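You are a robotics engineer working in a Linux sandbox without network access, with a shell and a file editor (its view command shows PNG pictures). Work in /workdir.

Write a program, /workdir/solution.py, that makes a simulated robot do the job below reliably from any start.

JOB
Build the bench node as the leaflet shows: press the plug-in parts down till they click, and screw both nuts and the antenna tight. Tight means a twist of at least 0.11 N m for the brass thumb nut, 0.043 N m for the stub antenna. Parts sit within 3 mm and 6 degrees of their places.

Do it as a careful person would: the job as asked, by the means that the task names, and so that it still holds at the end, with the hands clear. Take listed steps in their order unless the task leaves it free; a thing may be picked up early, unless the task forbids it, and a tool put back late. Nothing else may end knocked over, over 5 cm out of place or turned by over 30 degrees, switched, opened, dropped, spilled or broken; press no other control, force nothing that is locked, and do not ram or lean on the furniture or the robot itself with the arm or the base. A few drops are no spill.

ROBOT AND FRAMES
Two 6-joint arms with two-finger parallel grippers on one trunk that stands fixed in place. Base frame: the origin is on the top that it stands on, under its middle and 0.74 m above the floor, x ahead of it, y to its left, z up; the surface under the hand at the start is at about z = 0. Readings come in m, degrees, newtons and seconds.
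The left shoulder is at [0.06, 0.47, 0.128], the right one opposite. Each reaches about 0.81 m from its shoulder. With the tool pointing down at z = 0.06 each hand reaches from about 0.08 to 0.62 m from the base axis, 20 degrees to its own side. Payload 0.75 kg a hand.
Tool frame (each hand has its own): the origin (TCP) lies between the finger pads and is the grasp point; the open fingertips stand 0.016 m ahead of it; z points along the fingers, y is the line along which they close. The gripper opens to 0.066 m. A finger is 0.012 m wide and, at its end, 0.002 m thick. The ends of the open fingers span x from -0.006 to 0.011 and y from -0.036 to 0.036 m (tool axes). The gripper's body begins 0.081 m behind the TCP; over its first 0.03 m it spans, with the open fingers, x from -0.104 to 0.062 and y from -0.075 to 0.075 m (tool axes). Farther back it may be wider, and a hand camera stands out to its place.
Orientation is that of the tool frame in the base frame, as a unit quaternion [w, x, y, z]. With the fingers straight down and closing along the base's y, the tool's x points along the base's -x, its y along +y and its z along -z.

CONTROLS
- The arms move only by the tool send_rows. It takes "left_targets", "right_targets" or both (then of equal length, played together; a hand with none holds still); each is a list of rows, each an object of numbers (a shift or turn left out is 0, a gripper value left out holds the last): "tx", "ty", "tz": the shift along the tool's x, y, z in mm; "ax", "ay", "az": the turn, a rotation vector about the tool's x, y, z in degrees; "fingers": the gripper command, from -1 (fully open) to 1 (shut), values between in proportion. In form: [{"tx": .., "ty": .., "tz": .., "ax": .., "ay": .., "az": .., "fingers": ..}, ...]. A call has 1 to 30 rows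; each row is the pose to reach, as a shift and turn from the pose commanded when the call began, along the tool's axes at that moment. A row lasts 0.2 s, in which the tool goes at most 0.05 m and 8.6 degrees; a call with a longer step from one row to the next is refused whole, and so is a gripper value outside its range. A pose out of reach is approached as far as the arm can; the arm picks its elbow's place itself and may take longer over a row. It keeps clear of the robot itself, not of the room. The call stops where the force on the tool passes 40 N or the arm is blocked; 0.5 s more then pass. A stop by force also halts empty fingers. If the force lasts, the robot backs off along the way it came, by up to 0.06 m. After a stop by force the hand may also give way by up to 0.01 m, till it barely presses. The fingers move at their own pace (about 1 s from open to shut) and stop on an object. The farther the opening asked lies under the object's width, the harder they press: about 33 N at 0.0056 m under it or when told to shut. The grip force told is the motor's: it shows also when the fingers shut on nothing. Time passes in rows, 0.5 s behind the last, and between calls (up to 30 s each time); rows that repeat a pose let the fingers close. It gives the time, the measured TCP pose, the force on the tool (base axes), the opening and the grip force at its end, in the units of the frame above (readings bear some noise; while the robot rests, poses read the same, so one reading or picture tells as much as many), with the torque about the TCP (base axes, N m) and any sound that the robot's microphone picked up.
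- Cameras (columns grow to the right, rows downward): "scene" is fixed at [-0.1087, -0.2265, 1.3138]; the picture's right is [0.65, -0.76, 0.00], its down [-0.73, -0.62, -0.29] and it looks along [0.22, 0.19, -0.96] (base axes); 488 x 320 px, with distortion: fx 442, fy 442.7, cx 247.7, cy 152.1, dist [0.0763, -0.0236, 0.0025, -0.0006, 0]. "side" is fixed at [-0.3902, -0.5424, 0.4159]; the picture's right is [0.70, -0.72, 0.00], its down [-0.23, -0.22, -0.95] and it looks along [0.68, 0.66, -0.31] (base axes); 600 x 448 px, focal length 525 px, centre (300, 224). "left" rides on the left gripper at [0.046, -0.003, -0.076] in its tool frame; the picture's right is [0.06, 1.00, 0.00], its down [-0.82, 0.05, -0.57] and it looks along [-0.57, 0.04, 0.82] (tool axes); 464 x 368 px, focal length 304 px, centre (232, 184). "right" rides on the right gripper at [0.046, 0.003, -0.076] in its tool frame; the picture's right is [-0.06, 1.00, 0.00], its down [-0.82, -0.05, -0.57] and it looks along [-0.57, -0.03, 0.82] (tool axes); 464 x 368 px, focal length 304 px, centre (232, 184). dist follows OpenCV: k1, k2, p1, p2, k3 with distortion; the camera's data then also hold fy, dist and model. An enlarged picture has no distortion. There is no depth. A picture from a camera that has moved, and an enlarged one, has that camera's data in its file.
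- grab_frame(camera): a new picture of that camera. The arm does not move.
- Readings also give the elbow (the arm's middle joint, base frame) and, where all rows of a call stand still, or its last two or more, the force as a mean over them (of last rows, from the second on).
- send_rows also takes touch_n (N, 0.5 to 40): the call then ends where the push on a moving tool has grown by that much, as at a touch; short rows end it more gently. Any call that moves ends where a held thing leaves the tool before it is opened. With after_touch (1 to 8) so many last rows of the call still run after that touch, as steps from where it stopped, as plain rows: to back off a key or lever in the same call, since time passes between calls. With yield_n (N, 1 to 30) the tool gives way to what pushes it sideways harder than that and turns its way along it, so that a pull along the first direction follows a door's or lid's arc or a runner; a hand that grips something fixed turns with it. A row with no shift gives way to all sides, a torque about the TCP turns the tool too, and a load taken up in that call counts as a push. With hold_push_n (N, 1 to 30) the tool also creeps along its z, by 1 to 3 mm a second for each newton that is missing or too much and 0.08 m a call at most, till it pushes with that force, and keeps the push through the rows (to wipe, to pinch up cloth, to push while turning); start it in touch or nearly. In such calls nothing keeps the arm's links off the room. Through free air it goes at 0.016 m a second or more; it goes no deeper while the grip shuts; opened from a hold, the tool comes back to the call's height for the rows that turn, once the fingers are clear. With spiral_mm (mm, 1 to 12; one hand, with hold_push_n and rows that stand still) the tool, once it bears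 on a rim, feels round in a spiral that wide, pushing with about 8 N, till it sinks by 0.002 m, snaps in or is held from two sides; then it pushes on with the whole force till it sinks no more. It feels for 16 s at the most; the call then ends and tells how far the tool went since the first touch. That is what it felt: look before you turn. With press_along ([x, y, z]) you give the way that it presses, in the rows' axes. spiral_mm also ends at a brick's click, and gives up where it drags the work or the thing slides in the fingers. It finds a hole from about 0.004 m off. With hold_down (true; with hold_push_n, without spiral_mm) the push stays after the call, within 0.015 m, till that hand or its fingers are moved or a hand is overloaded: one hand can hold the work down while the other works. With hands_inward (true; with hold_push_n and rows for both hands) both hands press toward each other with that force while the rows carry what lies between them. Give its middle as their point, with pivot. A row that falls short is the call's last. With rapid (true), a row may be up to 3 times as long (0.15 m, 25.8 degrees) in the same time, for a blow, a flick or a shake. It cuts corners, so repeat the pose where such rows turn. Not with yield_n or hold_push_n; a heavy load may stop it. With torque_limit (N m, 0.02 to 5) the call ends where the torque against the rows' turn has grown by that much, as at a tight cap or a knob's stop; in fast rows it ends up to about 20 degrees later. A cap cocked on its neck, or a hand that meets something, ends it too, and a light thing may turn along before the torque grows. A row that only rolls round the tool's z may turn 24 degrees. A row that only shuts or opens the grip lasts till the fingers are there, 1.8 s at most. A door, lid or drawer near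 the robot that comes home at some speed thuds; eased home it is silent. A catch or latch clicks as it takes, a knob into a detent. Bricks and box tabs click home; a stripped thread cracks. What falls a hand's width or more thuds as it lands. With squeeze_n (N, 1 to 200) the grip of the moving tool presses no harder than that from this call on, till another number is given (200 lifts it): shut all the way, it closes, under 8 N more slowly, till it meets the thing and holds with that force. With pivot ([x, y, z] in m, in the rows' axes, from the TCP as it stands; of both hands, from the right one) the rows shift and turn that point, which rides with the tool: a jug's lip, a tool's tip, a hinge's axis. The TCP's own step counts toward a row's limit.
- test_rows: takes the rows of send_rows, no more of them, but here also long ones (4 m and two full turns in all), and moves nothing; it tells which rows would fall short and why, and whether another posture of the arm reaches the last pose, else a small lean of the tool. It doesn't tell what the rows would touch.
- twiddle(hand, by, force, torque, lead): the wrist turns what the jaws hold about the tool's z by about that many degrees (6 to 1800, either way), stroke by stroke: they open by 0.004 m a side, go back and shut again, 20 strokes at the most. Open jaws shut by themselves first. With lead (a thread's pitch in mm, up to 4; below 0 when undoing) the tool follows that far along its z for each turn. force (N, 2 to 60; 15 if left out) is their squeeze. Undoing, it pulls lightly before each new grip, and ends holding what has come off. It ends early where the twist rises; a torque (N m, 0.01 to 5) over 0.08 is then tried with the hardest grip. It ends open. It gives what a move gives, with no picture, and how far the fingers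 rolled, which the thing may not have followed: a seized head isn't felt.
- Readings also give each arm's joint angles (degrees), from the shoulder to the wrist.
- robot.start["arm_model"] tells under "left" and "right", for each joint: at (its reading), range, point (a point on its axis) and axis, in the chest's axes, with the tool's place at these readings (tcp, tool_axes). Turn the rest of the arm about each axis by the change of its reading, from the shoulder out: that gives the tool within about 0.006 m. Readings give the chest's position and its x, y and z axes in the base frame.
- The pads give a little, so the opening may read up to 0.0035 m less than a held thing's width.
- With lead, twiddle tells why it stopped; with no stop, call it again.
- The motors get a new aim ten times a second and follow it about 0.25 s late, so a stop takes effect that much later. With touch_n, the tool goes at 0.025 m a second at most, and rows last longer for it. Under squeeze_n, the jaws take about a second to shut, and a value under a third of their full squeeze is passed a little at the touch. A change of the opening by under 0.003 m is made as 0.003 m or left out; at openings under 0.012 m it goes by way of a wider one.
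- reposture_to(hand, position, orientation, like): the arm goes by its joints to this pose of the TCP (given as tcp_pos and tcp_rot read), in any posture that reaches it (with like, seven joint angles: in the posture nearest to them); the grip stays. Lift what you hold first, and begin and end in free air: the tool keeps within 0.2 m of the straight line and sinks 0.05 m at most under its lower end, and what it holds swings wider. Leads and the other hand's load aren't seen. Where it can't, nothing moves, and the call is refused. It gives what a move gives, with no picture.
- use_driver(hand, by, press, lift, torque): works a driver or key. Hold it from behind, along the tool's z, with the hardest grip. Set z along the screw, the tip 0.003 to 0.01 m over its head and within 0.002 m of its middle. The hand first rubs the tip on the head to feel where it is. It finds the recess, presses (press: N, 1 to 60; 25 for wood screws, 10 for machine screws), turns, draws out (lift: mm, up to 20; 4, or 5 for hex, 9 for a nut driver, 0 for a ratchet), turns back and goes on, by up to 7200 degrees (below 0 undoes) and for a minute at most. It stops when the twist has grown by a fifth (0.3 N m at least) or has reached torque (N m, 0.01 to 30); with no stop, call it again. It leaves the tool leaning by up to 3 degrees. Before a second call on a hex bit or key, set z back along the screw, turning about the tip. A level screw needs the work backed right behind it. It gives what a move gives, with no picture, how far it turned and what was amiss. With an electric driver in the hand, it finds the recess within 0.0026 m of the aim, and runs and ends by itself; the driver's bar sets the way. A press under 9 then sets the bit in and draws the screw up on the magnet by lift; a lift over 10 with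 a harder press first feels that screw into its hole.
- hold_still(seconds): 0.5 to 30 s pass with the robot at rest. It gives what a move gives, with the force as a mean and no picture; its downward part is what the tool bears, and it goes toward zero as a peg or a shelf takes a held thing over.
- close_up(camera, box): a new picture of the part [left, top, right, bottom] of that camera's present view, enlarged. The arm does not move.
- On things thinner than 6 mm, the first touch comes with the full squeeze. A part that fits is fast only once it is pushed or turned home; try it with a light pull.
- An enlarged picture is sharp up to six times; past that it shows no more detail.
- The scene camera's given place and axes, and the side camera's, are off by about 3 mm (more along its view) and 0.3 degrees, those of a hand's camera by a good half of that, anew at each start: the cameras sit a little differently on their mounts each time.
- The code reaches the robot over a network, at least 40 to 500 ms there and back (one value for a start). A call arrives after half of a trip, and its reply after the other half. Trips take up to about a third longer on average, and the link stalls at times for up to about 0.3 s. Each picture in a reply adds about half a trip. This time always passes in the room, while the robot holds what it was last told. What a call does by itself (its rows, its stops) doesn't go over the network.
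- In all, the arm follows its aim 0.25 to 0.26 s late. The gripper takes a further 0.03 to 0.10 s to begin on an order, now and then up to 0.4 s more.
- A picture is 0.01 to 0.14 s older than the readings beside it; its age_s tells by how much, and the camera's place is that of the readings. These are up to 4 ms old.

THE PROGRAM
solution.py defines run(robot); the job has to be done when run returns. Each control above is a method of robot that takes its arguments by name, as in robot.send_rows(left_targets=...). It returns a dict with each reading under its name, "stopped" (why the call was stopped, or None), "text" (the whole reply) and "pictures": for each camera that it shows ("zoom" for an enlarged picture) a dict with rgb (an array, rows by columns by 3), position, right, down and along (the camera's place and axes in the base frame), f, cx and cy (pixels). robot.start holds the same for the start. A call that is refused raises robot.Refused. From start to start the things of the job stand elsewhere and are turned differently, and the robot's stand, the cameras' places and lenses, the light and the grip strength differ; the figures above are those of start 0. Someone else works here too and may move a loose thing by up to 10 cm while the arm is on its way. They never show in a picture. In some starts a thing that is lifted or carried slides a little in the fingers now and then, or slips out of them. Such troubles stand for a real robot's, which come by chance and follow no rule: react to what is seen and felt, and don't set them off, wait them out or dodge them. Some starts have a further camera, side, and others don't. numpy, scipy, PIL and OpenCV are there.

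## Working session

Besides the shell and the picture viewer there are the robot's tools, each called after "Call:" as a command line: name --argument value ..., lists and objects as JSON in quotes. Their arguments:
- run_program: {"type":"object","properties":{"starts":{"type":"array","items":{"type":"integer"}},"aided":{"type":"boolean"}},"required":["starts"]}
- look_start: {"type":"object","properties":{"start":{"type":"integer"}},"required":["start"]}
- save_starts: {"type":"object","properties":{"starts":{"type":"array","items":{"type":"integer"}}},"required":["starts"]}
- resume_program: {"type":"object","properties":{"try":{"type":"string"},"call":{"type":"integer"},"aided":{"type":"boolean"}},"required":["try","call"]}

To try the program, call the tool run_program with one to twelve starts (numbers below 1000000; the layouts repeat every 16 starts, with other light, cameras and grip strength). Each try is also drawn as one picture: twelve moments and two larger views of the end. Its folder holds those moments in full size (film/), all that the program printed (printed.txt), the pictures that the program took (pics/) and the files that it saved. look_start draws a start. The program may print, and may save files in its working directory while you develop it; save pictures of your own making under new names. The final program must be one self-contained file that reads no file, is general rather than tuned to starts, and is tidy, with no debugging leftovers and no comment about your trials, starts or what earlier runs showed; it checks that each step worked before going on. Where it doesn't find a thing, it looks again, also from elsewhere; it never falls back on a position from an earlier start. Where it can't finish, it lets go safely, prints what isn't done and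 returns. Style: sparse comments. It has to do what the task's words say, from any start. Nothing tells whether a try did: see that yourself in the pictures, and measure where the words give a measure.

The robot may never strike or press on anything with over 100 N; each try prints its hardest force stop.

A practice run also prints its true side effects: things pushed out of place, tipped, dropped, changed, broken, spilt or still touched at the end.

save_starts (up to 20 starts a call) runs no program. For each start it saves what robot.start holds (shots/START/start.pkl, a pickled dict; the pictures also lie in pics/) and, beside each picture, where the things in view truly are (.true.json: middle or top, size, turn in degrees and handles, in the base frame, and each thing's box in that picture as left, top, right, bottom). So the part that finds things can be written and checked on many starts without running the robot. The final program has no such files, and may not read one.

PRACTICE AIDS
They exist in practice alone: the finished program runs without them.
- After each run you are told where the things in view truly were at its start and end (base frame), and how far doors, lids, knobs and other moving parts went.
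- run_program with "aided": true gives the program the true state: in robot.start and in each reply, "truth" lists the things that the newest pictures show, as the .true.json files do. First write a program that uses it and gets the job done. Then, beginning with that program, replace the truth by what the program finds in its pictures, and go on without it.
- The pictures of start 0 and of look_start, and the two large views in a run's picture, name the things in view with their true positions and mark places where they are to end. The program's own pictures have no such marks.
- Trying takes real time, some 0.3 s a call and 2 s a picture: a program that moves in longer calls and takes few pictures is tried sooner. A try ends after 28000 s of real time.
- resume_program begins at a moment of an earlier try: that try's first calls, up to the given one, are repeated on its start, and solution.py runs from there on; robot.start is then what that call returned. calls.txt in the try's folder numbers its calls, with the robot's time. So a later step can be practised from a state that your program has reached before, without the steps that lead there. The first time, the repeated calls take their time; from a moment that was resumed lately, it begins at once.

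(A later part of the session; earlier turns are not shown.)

```bash
cd /workdir; cut -c1-260 $(ls -d runs/*_start1 | tail -1)/log.txt | head -150
```

```text
[3 7s c1] missing []
[6 12s c1] eye right 0.97 [ 0.86 -0.48  1.83] [-0.06  0.1  -0.09]
[7 12s c1] #1 cal computer board sup 0.78 len 1204
[7 12s c1] cal right [ 0.   -0.2  -0.09  2.81  1.04  0.45] [226.61  63.62  23.6 ] [0.]
[9 17s c1] #2 cal computer board sup 0.80 len 1191
[9 17s c1] cal right [-0.    0.35 -0.9   2.85  0.8   0.46] [228.09  67.87  23.6 ] [2.97 1.61]
[12 27s c1] #3 cal computer board sup 0.79 len 1121
[12 27s c1] cal right [-0.    0.47 -1.06  3.13  0.98  0.41] [225.67  68.32  23.6 ] [7.   0.66 7.98]
[14 31s c1] #4 cal computer board sup 0.77 len 1126
[14 31s c1] cal right [-0.    0.31 -0.86  2.97  0.91  0.66] [225.94  67.14  23.6 ] [9.77 1.35 8.35 2.07]
[16 34s c1] #5 cal computer board sup 0.83 len 1084
[16 34s c1] cal right [ 0.01  0.32 -0.91  2.9   0.99  0.73] [225.67  66.88  23.6 ] [13.7   1.84  7.78  0.98 14.67]
[19 47s c1] #6 cal computer board sup 0.79 len 1171
[19 47s c1] cal right [ 0.01  0.21 -0.75  2.77  0.85  0.85] [226.73  66.97  23.6 ] [10.31  4.31  9.55  1.94 17.39  4.61]
[22 57s c1] eye left 0.97 [-0.76  0.88 -1.74] [0.03 0.05 0.08]
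[23 57s c2] #7 cal computer board sup 0.74 len 1043
[23 57s c2] cal left [ 0.34  0.18  0.24 -0.42 -0.3  -0.73] [236.83  63.71  23.6 ] [10.32  4.39  9.55  1.93 17.4   4.55  0.04]
[26 68s c2] #8 cal computer board sup 0.79 len 1111
[26 68s c2] cal left [ 0.19  0.12  0.12  0.08 -0.53 -0.6 ] [239.24  62.69  23.6 ] [ 9.94  4.69  9.74  1.8  17.26  4.88  1.31  6.06]
[30 85s c2] #9 cal computer board sup 0.73 len 1177
[30 85s c2] cal left [ 0.11  0.14  0.07  0.21 -0.43 -0.61] [239.31  62.86  23.6 ] [10.25  4.42  9.59  1.92 17.4   4.58  2.26  6.39  0.59]
[32 88s c2] #10 cal computer board sup 0.74 len 1183
[32 88s c2] cal left [ 0.12  0.14  0.09  0.2  -0.45 -0.66] [239.29  62.84  23.6 ] [10.22  4.44  9.6   1.9  17.38  4.6   2.02  6.41  1.02  2.88]
[35 98s c2] #11 cal computer board sup 0.72 len 1275
[35 98s c2] cal left [ 0.11  0.14  0.09  0.21 -0.44 -0.63] [239.29  62.94  23.6 ] [10.42  4.31  9.53  1.98 17.46  4.45  2.01  6.62  0.81  3.13  2.26]
[37 102s c2] #12 cal computer board sup 0.73 len 1154
[37 102s c2] cal left [ 0.1   0.19  0.05  0.21 -0.43 -0.64] [239.43  62.85  23.6 ] [10.33  4.37  9.56  1.95 17.43  4.51  2.05  6.91  0.85  3.17  2.27  2.02]
[41 116s c2] #13 first chassis sup 0.80 len 691 d [ 3.24  0.93 -0.43] [ 0.23  0.08 -0.68]
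[44 124s c2] #14 first controller board sup 0.80 len 1243 d [1.37 1.04 0.13] [-0.07  0.52 -0.66]
[47 131s c3] #15 first three-pole plug sup 0.96 len 141 d [1.58 1.17 4.85] [ 0.11 -0.05  0.02]
[49 135s c3] #16 first four-pole plug sup 0.87 len 170 d [2.83 2.38 2.59] [-0.07  0.12  0.34]
[52 146s c3] #17 first fan sup 0.98 len 232 d [ 2.85  1.1  -1.28] [-0.02  0.2  -0.77]
[52 146s c3] ===== computer board
[52 146s c3] plan computer board right final True cost 0.02 0.00 lean 0.00 0.25 w 58
[55 158s c3] #18 check computer board sup 0.78 len 846 d [ 0.38 -0.54  0.29] [ 0.07  0.18 -0.03]
[57 160s c3] #19 check computer board sup 0.80 len 938 d [ 0.2   0.   -0.34] [-0.35  0.09 -0.07]
[61 166s c3] pick miss [ 0.12 -0.65  1.35] force [2.  5.4 1.2]
[62 167s c3] gripped computer board 56.90 58 29.40 force [2.9  7.62 5.28] moved [ 0.21 -0.69  1.83]
[64 169s c3] #20 hold computer board sup 0.77 len 913 d [ 0.13 -0.02  0.21] [-0.24  0.07 -0.2 ]
[66 175s c3] #21 check chassis sup 0.58 len 111 d [-4.61 -0.62  2.8 ] [0.43 0.59 0.52]
[67 175s c3] #22 hold computer board sup 0.78 len 918 d [-0.09  0.03  0.02] [ 0.08 -0.06  0.02]
[72 182s c3] #23 hold computer board sup 0.78 len 918 d [-0.   -0.01  0.  ] [ 0.   -0.    0.01]
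[78 189s c3] hover [-0.17 -0.17  0.91] [-0.1   0.03 -0.2 ] [ 2.9  5.6 -1.2]
[80 190s c3] down 31.00 [-0.55  0.48 32.02] [0.4 1.8 2.7] 
[81 191s c3] down 29.00 [-1.11 -0.19 30.47] [1.4 1.8 8.2] 
[82 193s c3] down 24.86 [-0.11 -0.51 30.23] [-0.3 -3.2  7.3] 
[83 194s c3] down 20.71 [ 1.49 -1.64 29.35] [ 0.5  0.1 12.7] 
[88 200s c3] #26 check computer board sup 0.24 len 842 d [ 0.23 -0.14  2.62] [-5.09  5.97  0.76]
[88 200s c3] ===== cooler
[88 200s c4] plan cooler right final False cost 0.46 1.88 lean 30.00 30.00 w 28
[90 203s c4] #27 check cooler sup 0.01 len 322 d [17.86 -2.11 -0.59] [-0.    0.01  0.42]
[90 203s c4] Traceback (most recent call last):
  File "solution.py", line 1393, in run
    note('=====',step.kind.name); job.do(step)
                                  ~~~~~~^^^^^^
  File "solution.py", line 1332, in do
    self.pick(thing, carry)
    ~~~~~~~~~^^^^^^^^^^^^^^
  File "solution.py", line 1216, in pick
    raise Trouble("the " + thing.kind.name + " is not where it was")
<run_path>.Trouble: the cooler is not where it was
```

```bash
cd /workdir && ls -la . src dev && wc -l src/*.py dev/*.py && cat build.py && cat src/a_geom.py src/b_kin.py src/c_shape.py
```

```text
.:
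total 120
drwxr-xr-x  9 agent agent  4096 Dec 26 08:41 .
drwxr-xr-x 22 root  root   4096 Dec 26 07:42 ..
-rw-r--r--  1 agent agent   357 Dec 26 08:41 build.py
drwxr-xr-x  2 agent agent  4096 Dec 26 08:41 dev
-rw-r--r--  1 agent agent   847 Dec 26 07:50 mont.py
drwxr-xr-x  3 agent agent  4096 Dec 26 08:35 old
drwxr-xr-x  2 agent agent  4096 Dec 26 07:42 pics
drwxr-xr-x 18 agent agent  4096 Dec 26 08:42 runs
drwxr-xr-x 18 agent agent  4096 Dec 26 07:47 shots
-rw-r--r--  1 agent agent 68225 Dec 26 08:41 solution.py
drwxr-xr-x  2 agent agent  4096 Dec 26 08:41 src
drwxr-xr-x  3 agent agent  4096 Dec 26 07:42 start0
-rw-r--r--  1 agent agent   553 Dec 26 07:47 truthtab.py

dev:
total 260
drwxr-xr-x 2 agent agent   4096 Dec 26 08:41 .
drwxr-xr-x 9 agent agent   4096 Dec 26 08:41 ..
-rw-r--r-- 1 agent agent   1569 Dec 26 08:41 aided.py
-rw-r--r-- 1 agent agent   2559 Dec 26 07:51 base0.py
-rw-r--r-- 1 agent agent   3241 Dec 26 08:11 bundle.py
-rw-r--r-- 1 agent agent   4716 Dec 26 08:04 collect.py
-rw-r--r-- 1 agent agent    233 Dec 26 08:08 data.py
-rw-r--r-- 1 agent agent   1948 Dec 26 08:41 debug.py
-rw-r--r-- 1 agent agent    724 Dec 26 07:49 e1.py
-rw-r--r-- 1 agent agent   1440 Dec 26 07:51 e2.py
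-rw-r--r-- 1 agent agent    826 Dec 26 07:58 e3.py
-rw-r--r-- 1 agent agent   4273 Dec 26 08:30 fing.py
-rw-r--r-- 1 agent agent   2410 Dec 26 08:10 init_poses.py
-rw-r--r-- 1 agent agent 104422 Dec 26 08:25 keepout.pkl
-rw-r--r-- 1 agent agent   1430 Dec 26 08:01 kin0.py
-rw-r--r-- 1 agent agent   2927 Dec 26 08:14 kinid.py
-rw-r--r-- 1 agent agent   4399 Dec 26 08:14 params.json
-rw-r--r-- 1 agent agent   5675 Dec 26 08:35 pm.py
-rw-r--r-- 1 agent agent  42536 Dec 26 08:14 poses.pkl
-rw-r--r-- 1 agent agent    931 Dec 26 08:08 rectify.py
-rw-r--r-- 1 agent agent   1030 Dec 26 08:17 stiff.py
-rw-r--r-- 1 agent agent   1962 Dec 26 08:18 x1.py
-rw-r--r-- 1 agent agent    702 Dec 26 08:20 x1a.py
-rw-r--r-- 1 agent agent   1150 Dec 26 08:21 x2.py
-rw-r--r-- 1 agent agent   1164 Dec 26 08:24 x2a.py
-rw-r--r-- 1 agent agent   1041 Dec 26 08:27 x3.py

src:
total 88
drwxr-xr-x 2 agent agent  4096 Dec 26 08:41 .
drwxr-xr-x 9 agent agent  4096 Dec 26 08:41 ..
-rw-r--r-- 1 agent agent  1701 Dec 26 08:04 a_geom.py
-rw-r--r-- 1 agent agent  2690 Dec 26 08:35 b_kin.py
-rw-r--r-- 1 agent agent  7064 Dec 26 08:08 c_shape.py
-rw-r--r-- 1 agent agent 10294 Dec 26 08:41 d_parts.py
-rw-r--r-- 1 agent agent 12981 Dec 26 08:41 e_vision.py
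-rw-r--r-- 1 agent agent  7371 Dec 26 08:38 f_arm.py
-rw-r--r-- 1 agent agent 10052 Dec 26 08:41 g_plan.py
-rw-r--r-- 1 agent agent  1892 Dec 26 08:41 h_sight.py
-rw-r--r-- 1 agent agent 10661 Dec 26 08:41 i_job.py
    79 src/a_geom.py
    53 src/b_kin.py
   154 src/c_shape.py
   204 src/d_parts.py
   239 src/e_vision.py
   154 src/f_arm.py
   196 src/g_plan.py
    39 src/h_sight.py
   219 src/i_job.py
    24 dev/aided.py
    55 dev/base0.py
    51 dev/bundle.py
    91 dev/collect.py
     7 dev/data.py
    32 dev/debug.py
    17 dev/e1.py
    27 dev/e2.py
    22 dev/e3.py
    67 dev/fing.py
    44 dev/init_poses.py
    36 dev/kin0.py
    44 dev/kinid.py
    87 dev/pm.py
    16 dev/rectify.py
    19 dev/stiff.py
    39 dev/x1.py
    10 dev/x1a.py
    20 dev/x2.py
    21 dev/x2a.py
    18 dev/x3.py
  2084 total
import glob,sys
src=''.join(open(f).read() for f in sorted(glob.glob('/workdir/src/*.py')))
if sys.argv[1:]==['final']:
    src=''.join(l for l in src.splitlines(True) if not l.rstrip().endswith('#D')).rstrip()+'\n'
else:
    src+=''.join(open(f'/workdir/dev/{n}.py').read()+'\n' for n in ['debug']+sys.argv[1:])
open('/workdir/solution.py','w').write(src)
"""Builds the bench node. Lengths are in mm, angles in degrees, poses are 4 x 4 matrices."""
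import itertools

import cv2
import numpy as np
from scipy.spatial import ConvexHull
from scipy.spatial.transform import Rotation

# ---------------------------------------------------------------- geometry

X, Y, Z = np.eye(3)
DOWN = np.diag([-1.0, 1.0, -1.0])
norm = np.linalg.norm


def unit(v):
    return v / (norm(v, axis=-1, keepdims=True) + 1e-12)


def rot(vector):
    return cv2.Rodrigues(np.radians(np.asarray(vector, float)))[0]


def rotvec(R):
    return np.degrees(Rotation.from_matrix(R[:3, :3]).as_rotvec())


def pose(R=None, p=(0, 0, 0)):
    T = np.eye(4)
    if R is not None:
        T[:3, :3] = R
    T[:3, 3] = p
    return T


def shift(x=0.0, y=0.0, z=0.0):
    return pose(None, (x, y, z))


def turn(vector):
    return pose(rot(vector))


def inv(T):
    return pose(T[:3, :3].T, -T[:3, :3].T @ T[:3, 3])


def apply(T, points):
    return np.asarray(points, float) @ T[:3, :3].T + T[:3, 3]


def angle(a, b):
    return np.degrees(np.arccos(np.clip(unit(a) @ unit(b), -1, 1)))


def wrap(a):
    return (a + 180.0) % 360.0 - 180.0


def heading(v):
    return np.degrees(np.arctan2(v[1], v[0]))


def swing(a, b):
    """The shortest rotation that takes direction a to direction b."""
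    axis = np.cross(a, b)
    if norm(axis) < 1e-9:
        axis = np.cross(a, X if abs(unit(a)[0]) < 0.9 else Y)
    return rot(unit(axis) * angle(a, b))


def blend(A, B, share):
    return pose(rot(rotvec(B[:3, :3] @ A[:3, :3].T) * share) @ A[:3, :3], A[:3, 3] + share * (B[:3, 3] - A[:3, 3]))


def gap(A, B):
    return norm(A[:3, 3] - B[:3, 3]), norm(rotvec(A[:3, :3] @ B[:3, :3].T))


# ---------------------------------------------------------------- kinematics

SIDE = {"left": 1, "right": -1}
JOINT_AXES = np.array([Z, Y, Y, X, Y, X])
LINKS = np.array([[0, 0, 0], [59.55, 0, 300], [200, 0, 0], [100, 0, 0], [104.7, 0, 0], [95, 0, 0]])
FLANGE = np.array([[0, 0, 1], [0, 1, 0], [-1, 0, 0.0]])
# Narrower than the joints' ranges where the arm would meet the robot or stretch its elbow or wrist.
LIMITS = {"left": np.array([[-76, 30], [-90, 70], [12, 150], [-150, 150], [8, 126], [-175, 175.0]]),
          "right": np.array([[-30, 76], [-90, 70], [12, 150], [-150, 150], [8, 126], [-175, 175.0]])}


def shoulder(side):
    return np.array([60.0, 470.0 * SIDE[side], 128.0])


def chain(side, q):
    """The tool's pose, and a point on and the direction of each joint's axis."""
    p, R, points, axes = shoulder(side), np.eye(3), [], []
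    for j in range(6):
        points.append(p)
        axes.append(R @ JOINT_AXES[j])
        R = R @ rot(JOINT_AXES[j] * (q[j] - (90 if j == 2 else 0)))
        p = p + R @ LINKS[j]
    return pose(R @ FLANGE, p), np.array(points), np.array(axes)


def jacobian(side, q, point):
    """The shift of a point that rides on the tool, and the tool's turn, for one degree of each joint."""
    _, points, axes = chain(side, q)
    return np.r_[np.radians(np.cross(axes, point - points)).T, axes.T]


def solve_joints(side, T):
    """Joint angles for a pose or a stack of poses, with the elbow up and the wrist unflipped; NaN out of reach."""
    wrist = T[..., :3, 3] - T[..., :3, 2] * LINKS[4:, 0].sum() - shoulder(side)
    upper, fore, span = norm(LINKS[1]), LINKS[2:4, 0].sum(), norm(wrist, axis=-1)
    span = np.where((span > 60) & (span < upper + fore - 0.1), span, np.nan)
    crook = np.arctan2(LINKS[1, 0], LINKS[1, 2])
    swivel = np.arctan2(wrist[..., 1], wrist[..., 0])
    lift = np.arccos(wrist[..., 2] / span) - np.arccos((upper ** 2 + span ** 2 - fore ** 2) / (2 * upper * span)) - crook
    bend = np.pi + crook - np.arccos((upper ** 2 + fore ** 2 - span ** 2) / (2 * upper * fore))
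    c, s, cp, sp = np.cos(swivel), np.sin(swivel), np.sin(lift + bend), -np.cos(lift + bend)
    forearm = np.stack([c * cp, s * cp, -sp, -s, c, 0 * c, c * sp, s * sp, cp], -1).reshape(c.shape + (3, 3))
    M = forearm @ T[..., :3, :3] @ FLANGE.T
    return np.degrees(np.stack([swivel, lift, bend, np.arctan2(M[..., 1, 0], -M[..., 2, 0]),
                                np.arccos(np.clip(M[..., 0, 0], -1, 1)), np.arctan2(M[..., 0, 1], M[..., 0, 2])], -1))


def joint_room(side, q):
    """How far each joint is from its nearer limit."""
    return np.nan_to_num(np.minimum(q - LIMITS[side][:, 0], LIMITS[side][:, 1] - q), nan=-99)


# ---------------------------------------------------------------- shapes

# Colour under the light that gives the bench its own, and how far that colour can be trusted.
PAINTS = {
    "bench": ((100, 135, 172), 1.0), "metal": ((205, 207, 208), 0.2), "white": ((225, 225, 220), 0.6),
    "black": ((38, 38, 40), 0.9), "grey": ((135, 138, 145), 0.6), "brass": ((190, 155, 45), 0.8),
    "pcb": ((48, 125, 62), 0.9), "navy": ((42, 46, 84), 0.8), "red": ((195, 45, 50), 1.0),
    "orange": ((225, 112, 45), 1.0), "green": ((45, 160, 100), 1.0), "hole": ((60, 70, 80), 0.0),
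    "slate": ((78, 78, 82), 0.8), "finger": ((25, 25, 25), 0.9),
}
PAINT = {name: i for i, name in enumerate(PAINTS)}
COLOUR = np.array([c for c, _ in PAINTS.values()], np.float32)
TRUST = np.array([t for _, t in PAINTS.values()])


class Solid:
    """A convex piece. Only edges with weight are matched in pictures."""

    def __init__(self, points, paint, fillet=0.0, weight=1.0):
        hull = ConvexHull(np.asarray(points, float))
        self.paint, self.corners = PAINT[paint], hull.points[hull.vertices]
        normals = hull.equations[:, :3]
        self.planes = hull.equations[np.unique(hull.equations.round(5) + 0.0, axis=0, return_index=True)[1]]
        i, k = np.nonzero(hull.neighbors > np.arange(len(normals))[:, None])
        j = hull.neighbors[i, k]
        ends = [hull.points[hull.simplices[i, (k + n) % 3]] for n in (1, 2)]
        edges = np.c_[ends[0], ends[1], normals[i], normals[j], np.tile([fillet, weight], (len(i), 1))]
        keep = ((normals[i] * normals[j]).sum(1) < 0.9999) & (norm(ends[0] - ends[1], axis=1) > 0.1)
        if np.ptp(self.corners, axis=0).min() < 0.1:
            thin = np.ptp(self.corners, axis=0).argmin()
            keep &= ends[0][:, thin] > self.corners[:, thin].mean()
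        self.edges = edges[keep & (weight > 0)]

    def moved(self, T):
        other = object.__new__(Solid)
        R = T[:3, :3]
        other.paint, other.corners = self.paint, apply(T, self.corners)
        normals = self.planes[:, :3] @ R.T
        other.planes = np.c_[normals, self.planes[:, 3] - normals @ T[:3, 3]]
        e = self.edges
        other.edges = np.c_[apply(T, e[:, :3]), apply(T, e[:, 3:6]), e[:, 6:9] @ R.T, e[:, 9:12] @ R.T, e[:, 12:]]
        return other


def moved(solids, T):
    return [s.moved(T) for s in solids]


def corners(solids):
    return np.concatenate([s.corners for s in solids])


def layer(outline, z):
    return [(x, y, z) for x, y in outline]


def rect(x, y, sx, sy):
    return [(x + i * sx / 2, y + j * sy / 2) for i, j in ((-1, -1), (1, -1), (1, 1), (-1, 1))]


def circle(x, y, r, n=24):
    r *= 1 + 3.3 / n ** 2
    return [(x + r * np.cos(a), y + r * np.sin(a)) for a in np.arange(n) * 2 * np.pi / n]


def prism(outline, z0, z1, paint, **kw):
    return Solid(layer(outline, z0) + layer(outline, z1), paint, **kw)


def box(x, y, sx, sy, z0, z1, paint, **kw):
    return prism(rect(x, y, sx, sy), z0, z1, paint, **kw)


def lathe(x, y, profile, paint, **kw):
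    return Solid([p for r, z in profile for p in layer(circle(x, y, r), z)], paint, **kw)


def rod(x, y, r, z0, z1, paint, **kw):
    return lathe(x, y, [(r, z0), (r, z1)], paint, **kw)


def decal(outline, z, paint, **kw):
    return prism(outline, z, z + 0.02, paint, **kw)


def socket(x, y, sx, sy, wall, lead, z0, z1, paint):
    """Four walls with a lead-in round an opening of sx by sy."""
    rings = [(rect(x, y, sx + 2 * grow, sy + 2 * grow), z)
             for grow, z in ((0, z0), (0, z1 - lead), (lead, z1), (wall, z1), (wall, z0))]
    return [Solid([(*ring[k % 4], z) for ring, z in rings for k in (i, i + 1)], paint) for i in range(4)]


def cast(solids, eye, rays):
    """Where rays from the eye first meet the solids: distance (in ray lengths), paint, normal, solid."""
    depth, paint = np.full(len(rays), np.inf), np.zeros(len(rays), int)
    normal, which = np.zeros((len(rays), 3)), np.full(len(rays), -1)
    if not len(rays):
        return depth, paint, normal, which
    frame = swing(unit(rays).mean(0), Z)
    seen = rays @ frame.T
    u, v = seen[:, 0] / seen[:, 2], seen[:, 1] / seen[:, 2]
    for n, solid in enumerate(solids):
        c = (solid.corners - eye) @ frame.T
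        if c[:, 2].min() > 1:
            (u0, v0), (u1, v1) = (c[:, :2] / c[:, 2:]).min(0), (c[:, :2] / c[:, 2:]).max(0)
            near = np.flatnonzero((u >= u0) & (u <= u1) & (v >= v0) & (v <= v1))
        else:
            near = np.arange(len(rays))
        if not len(near):
            continue
        slope = rays[near] @ solid.planes[:, :3].T + 1e-12
        t = -(solid.planes[:, :3] @ eye + solid.planes[:, 3]) / slope
        entries = np.where(slope < 0, t, -np.inf)
        face = entries.argmax(1)
        enter = entries[np.arange(len(near)), face]
        hit = (enter < np.where(slope > 0, t, np.inf).min(1)) & (enter > 0) & (enter < depth[near])
        at = near[hit]
        depth[at], paint[at], normal[at], which[at] = enter[hit], solid.paint, solid.planes[face[hit], :3], n
    return depth, paint, normal, which


def outline(solids, eye, pixel, others=(), spacing=5.0):
    """Points on the edges that show from the eye, with their direction, weight and the paints beside them."""
    e = np.concatenate([s.edges for s in solids])
    facing = [(e[:, k:k + 3] * (eye - e[:, :3])).sum(1) > 0 for k in (6, 9)]
    rim = facing[0] != facing[1]
    keep = rim | (facing[0] & ((e[:, 6:9] * e[:, 9:12]).sum(1) < 0.87))
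    e, rim = e[keep], rim[keep]
    along = e[:, 3:6] - e[:, :3]
    length = norm(np.cross(along, unit(e[:, :3] - eye)), axis=1) / (pixel * spacing)
    count = np.maximum(np.round(length), 1).astype(int)
    k = np.repeat(np.arange(len(e)), count)
    share = (np.arange(len(k)) - np.repeat(np.cumsum(count) - count, count) + 0.5) / count[k]
    points, along, e, rim = e[k, :3] + along[k] * share[:, None], unit(along[k]), e[k], rim[k]
    weight = e[:, 13] * np.minimum(length / count, 1.3)[k]
    across = unit(np.cross(points - eye, along))
    mitre = e[:, 6:9] + e[:, 9:12]
    flip = np.where((across * mitre).sum(1) < 0, -1, 1)[:, None]
    across, along = across * flip, along * flip
    probes = np.r_[points - across * pixel * 0.6, points + across * pixel * 0.6]
    depth, paint, normal, which = cast(list(solids) + list(others), eye, probes - eye)
    n = len(points)
    depth = (np.minimum(depth, 9.0) - 1) * norm(probes - eye, axis=1)
    shown = np.minimum(depth[:n], depth[n:]) > -0.5 - 2.5 * pixel
    contrast = paint[:n] != paint[n:]
    shaded = ((normal[:n] * normal[n:]).sum(1) < 0.87) | (np.abs(depth[:n] - depth[n:]) > 1 + 5 * pixel)
    fillet = e[:, 12:13]
    points = points + fillet * (np.where(rim[:, None], across, unit(mitre))
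                                - mitre / (1 + (e[:, 6:9] * e[:, 9:12]).sum(1))[:, None])
    weight = weight * np.where(contrast, 1.0, np.where(fillet[:, 0] > 0, 0.3, 0.5))
    keep = shown & (contrast | shaded) & (which[:n] < len(solids))
    return points[keep], across[keep], weight[keep], paint[:n][keep], paint[n:][keep]
```

```bash
cd /workdir && cat src/d_parts.py
```

```text
# ---------------------------------------------------------------- the hand and the parts

PAD = np.array([3.0, 0.0, 11.0])
WIDEST = 66.0


def finger_section(z):
    """The span of a finger along the tool's x and, from the opening outward, along its y."""
    back = max(15.4 - z, 0)
    return (-1.4 - 0.36 * back, 8.5 + 0.218 * back), (0.099 * back, min(1.5 + 0.372 * back, 26))


def finger_solids(width):
    wedge = [(x, y, z) for z in (15.4, -42) for x, y in itertools.product(*finger_section(z))]
    root = [(x, y, z) for x, z in ((-22, -42), (23, -42), (29, -52), (29, -64), (-27, -64)) for y in (5.5, 27)]
    return [Solid((np.array(points) + Y * width / 2) * [1, side, 1], "finger", weight=weight)
            for points, weight in ((wedge, 1), (root, 0)) for side in (1, -1)]


def finger_points(width):
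    points = []
    for z in (16, 13, 9, 5, 0, -6, -13, -21, -30, -41, -53):
        xs, ys = finger_section(z)
        points += [(x, side * (y + width / 2), z) for x in np.linspace(*xs, 3 if z > -9 else 5)
                   for y in ys for side in (1, -1)]
    return np.array(points)


def block_points(x0, x1, y, z0, z1):
    spans = [np.linspace(a, b, int((b - a) / 26) + 2) for a, b in ((x0, x1), (-y, y), (z0, z1))]
    return np.array(list(itertools.product(*spans)))


BODY = np.r_[block_points(-24, 24, 75, -96, -71), block_points(-104, -60, 25, -117, -92),
             block_points(-122, -97, 25, -140, -115), block_points(35, 58, 10, -95, -74),
             block_points(-36, 36, 36, -150, -150), block_points(-45, 45, 45, -230, -190)]


def spins(n):
    return [turn(Z * 360.0 * k / n) for k in range(n)]


class Kind:
    """A kind of thing: its shape, the ways it can lie, and the ways the fingers can take it.

    lies: turns from upright, each with what it costs to put the thing down so (None: never).
    pinches: a point for the pads' middle, the line along which they close, the width there and a cost."""

    def __init__(self, name, paint, solids, symmetry=None, lies=(), pinches=(), pad=PAD):
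        self.name, self.paint, self.solids, self.pad = name, PAINT[paint], solids, pad
        self.symmetry = np.array(symmetry or [np.eye(4)])
        self.round = len(self.symmetry) > 12
        points = corners(solids)
        self.hull = points[ConvexHull(points).vertices]
        self.middle = (points.min(0) + points.max(0)) / 2
        self.radius = norm(self.hull - self.middle, axis=1).max()
        self.lies = [(rot(vector), cost) for vector, cost in lies or [(0 * Z, 0)]]
        self.grips = [grip for pinch in pinches for grip in self.grips_at(*pinch)]

    def grips_at(self, point, axis, width, cost):
        fingers = finger_points(width + 1.5)
        for side, lean, back in itertools.product((1, -1), range(-180, 180, 15), (0, 2.5)):
            along = rot(axis * lean) @ -Z
            R = np.c_[np.cross(axis * side, along), axis * side, along]
            G = pose(R, point - R @ self.pad - back * along)
            points = apply(G, fingers)
            if not any(((points @ s.planes[:, :3].T + s.planes[:, 3]).max(1) < 0.4).any() for s in self.solids):
                yield Grip(G, np.array(point, float), width, cost + 0.15 * back)

    def resting(self, R, x, y, level=0.0):
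        """The pose turned by R whose middle is over x, y and that stands on the given level."""
        p = np.array([x, y, 0.0]) - R @ self.middle
        return pose(R, (p[0], p[1], level - (self.hull @ R[2]).min()))


class Grip:
    """The tool's pose in the thing's frame."""

    def __init__(self, G, point, width, cost):
        self.G, self.point, self.width, self.cost = G, point, width, cost


THICK, BOSS, STUD = 1.6, 11.0, 43.0
STUDS = ((-45, -22), (13, -22))
SIDES = [(Y * 90, 0.3), (Y * -90, 0.3), (X * 90, 0.4), (X * -90, 0.4), (X * 180, 0.3)]


def make_chassis():
    solids = [box(0, 0, 136, 80, 0, 3, "metal"), box(0, 0, 122, 67, 3, 5.7, "metal", weight=0.5),
              box(-59.6, 0, 2.4, 67, 5.7, 29, "metal", fillet=0.3), box(59, 0, 4, 67, 5.7, 11, "metal", weight=0.5),
              box(45, 0, 4.6, 52, 5.7, 11, "metal", weight=0.5)]
    for x, y in STUDS:
        solids += [rod(x, v, 4.8, 5.7, BOSS, "metal", weight=0.5) for v in (y, -y)]
        solids += [lathe(x, y, [(2.2, BOSS), (2.2, STUD - 1), (1.5, STUD)], "metal"),
                   lathe(x, -y, [(2.2, BOSS), (2.2, 14), (0.9, 16)], "metal", weight=0.3)]
    return Kind("chassis", "metal", solids, pinches=[((-59.6, 0, 15), X, 2.4, 0)])


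def make_computer():
    solids = [box(0, 0, 104, 58, -THICK, 0, "pcb"), box(-16, -2, 14, 14, 0, 1.6, "metal"),
              box(42.8, -18, 19.7, 15.6, 0, 13.3, "metal"), box(43.5, 1, 18.3, 13.7, 0, 15.4, "metal"),
              box(43.5, 19, 18.3, 13.7, 0, 15.4, "metal"), box(13.8, -0.4, 9.4, 9.4, 0, 1.3, "slate", weight=0.5),
              decal(rect(-16, 21, 37, 7), 0, "black", weight=0)]
    solids += [decal(circle(x, v, 3), 0, "hole") for x, y in STUDS for v in (y, -y)]
    solids += socket(-16, -2, 28.7, 20.6, 1.9, 0.8, 0, 4.6, "black") + socket(-16, 21, 37, 7, 1.9, 0.9, 0, 9, "black")
    return Kind("computer board", "pcb", solids, pinches=[((3, 0, 0), Y, 58, 0)])


def make_controller():
    solids = [box(0, 0, 104, 58, -THICK, 0, "navy"), box(-16, 21, 36.1, 6, -18.8, -THICK, "black"),
              box(-45, 20, 7.8, 7.8, 0, 4.6, "brass"), rod(-45, 20, 2.1, 4.6, 12, "brass")]
    solids += [decal(circle(x, y, 3), 0, "hole") for x, y in STUDS]
    solids += socket(-15, 5, 26.5, 20.5, 2.25, 1, 0, 5, "grey") + socket(19, 13, 12.4, 20.4, 1.9, 1, 0, 5.1, "red")
    solids += socket(44, 13, 9.4, 20.5, 1.85, 1, 0, 7, "green") + socket(44, -15, 9.4, 15.4, 1.85, 1, 0, 7, "orange")
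    return Kind("controller board", "navy", solids, lies=[(X * 21, 0), (0 * Z, None)],
                pinches=[((-15, 5, 5.7), Y, 25, 0), ((-15, 5, 5.7), X, 31, 0.3)])


def make_plug(name, paint, poles):
    length = 1.6 + 5 * poles

    def tongue(less):
        a, b = 4.45 - less, length / 2 - 0.9 - less
        return [(-a, -b), (a, -b), (a, b - 3), (a - 3, b), (-a, b)]

    solids = [box(0, 0, 12, length, 7.4, 22, paint, fillet=0.5),
              Solid(layer(tongue(0.85), 0) + layer(tongue(0), 1.2) + layer(tongue(0), 7.4), paint)]
    for y in (np.arange(poles) - (poles - 1) / 2) * 4.95:
        solids += [box(6.01, y, 0.02, 3.35, 9.4, 15.3, "black"), decal(circle(0, y, 1.7, 8), 22, "grey", weight=0.4)]
    return Kind(name, paint, solids, lies=[(0 * Z, 0)] + SIDES,
                pinches=[((0, 0, 15), Y, length, 0), ((0, 0, 15), X, 12, 0)])


def make_fan():
    solids = [box(0, 0, 36, 36, 5.5, 19, "black", fillet=0.3), box(0, 0, 26, 20, 0, 5.5, "black"),
              decal(circle(0, 0, 6.2), 19.02, "white", weight=0.5),
              decal([(17.4, 17.4), (9.9, 17.4), (17.4, 9.9)], 19, "white"),
              decal(circle(0, 0, 14.65, 16), 18.99, "finger", weight=0.5)]
    return Kind("fan", "black", solids, lies=[(0 * Z, 0)] + SIDES,
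                pinches=[((0, 0, 13), Y, 36, 0), ((0, 0, 13), X, 36, 0)])


def make_radio():
    solids = [box(0, 0, 16, 24, 5.2, 17.3, "red", fillet=0.6), box(0, -3.3, 13, 14.5, 17.3, 19, "metal"),
              box(0, 0, 11.8, 19.8, 0, 5.2, "black")]
    return Kind("radio", "red", solids, lies=[(0 * Z, 0)] + SIDES,
                pinches=[((0, 0, 12.5), Y, 24, 0), ((0, 0, 12.5), X, 16, 0)])


def make_cooler():
    solids = [box(0, 0, 28, 20, 0, 4, "metal")] + [box((i - 3.5) * 3.8, 0, 1.4, 20, 4, 16, "metal") for i in range(8)]
    return Kind("cooler", "metal", solids, spins(2), [(0 * Z, 0), (Y * 90, 0.4), (X * 90, 0.3), (X * 180, 0.3)],
                [((0, 0, 10), Y, 20, 0), ((0, 0, 10), X, 28, 0)])


def make_spacer():
    solids = [rod(0, 0, 6, 0, 20, "white")] + [decal(circle(0, 0, 2.65), z, "hole") for z in (-0.02, 20)]
    return Kind("spacer", "white", solids, spins(18) + [shift(z=20) @ turn(X * 180) @ S for S in spins(18)],
                [(0 * Z, 0), (Y * 90, None)], [((0, 0, 10), Y, 12, 0)])


def make_nut():
    solids = [rod(0, 0, 10, 7.3, 15, "brass"), rod(0, 0, 5.3, 0, 7.3, "brass")]
    solids += [decal(circle(0, 0, 2.65), z, "black") for z in (-0.02, 15)]
    return Kind("nut", "brass", solids, spins(18), [(0 * Z, 0), (Y * 90, 1.5), (X * 180, 0.3), (Y * 57, None)],
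                [((0, 0, 10), Y, 20, 0)], PAD * Z)


def make_antenna():
    solids = [rod(0, 0, 6, 0, 7.9, "brass"), lathe(0, 0, [(6, 7.9), (4.75, 46.1), (3.2, 49)], "black")]
    return Kind("antenna", "black", solids, spins(18), [(0 * Z, 0.5), (Y * 91.5, 1.0)],
                [((0, 0, 27), Y, 10.8, 0)], PAD * Z)


CHASSIS, COMPUTER, CONTROLLER, COOLER = make_chassis(), make_computer(), make_controller(), make_cooler()
ORANGE, GREEN = make_plug("three-pole plug", "orange", 3), make_plug("four-pole plug", "green", 4)
FAN, RADIO, SPACER, NUT, ANTENNA = make_fan(), make_radio(), make_spacer(), make_nut(), make_antenna()
REST = Kind("board rest", "slate", [box(0, 0, 102, 48, 0, 4, "slate")]
            + [box(x, 0, 8, 48, 4, 22, "slate") for x in (-44, 44)], spins(2))
PEGS = Kind("peg block", "slate", [box(0, 0, 192, 40, 0, 8, "slate")]
            + [rod(x, 0, 2, 8, 16, "metal", weight=0.3) for x in (-78, -39, 0, 39, 78)], spins(2))


class Step:
    """A part's seat on a base, how far it goes in from the rim, and the push or twist that makes it fast."""

    def __init__(self, kind, base, place, depth, click=False, twist=0.0):
        self.kind, self.base, self.seat, self.depth = kind, base, shift(*place), depth
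        self.click, self.twist = click, twist


LOWER, UPPER = BOSS + THICK, BOSS + 2 * THICK + 20
STEPS = [Step(COMPUTER, CHASSIS, (0, 0, LOWER), STUD - BOSS),
         Step(COOLER, COMPUTER, (-16, -2, 1.6), 3, click=True),
         *[Step(SPACER, CHASSIS, (x, y, LOWER), STUD - LOWER) for x, y in STUDS],
         Step(CONTROLLER, CHASSIS, (0, 0, UPPER), STUD - UPPER + THICK, click=True),
         *[Step(NUT, CHASSIS, (x, y, UPPER), STUD - UPPER, twist=0.11) for x, y in STUDS],
         Step(ORANGE, CONTROLLER, (44, -15, 0), 7, click=True),
         Step(GREEN, CONTROLLER, (44, 13, 0), 7, click=True),
         Step(RADIO, CONTROLLER, (19, 13, 0), 5, click=True),
         Step(FAN, CONTROLLER, (-15, 5, 0), 5, click=True),
         Step(ANTENNA, CONTROLLER, (-45, 20, 4.6), 7.4, twist=0.043)]
```

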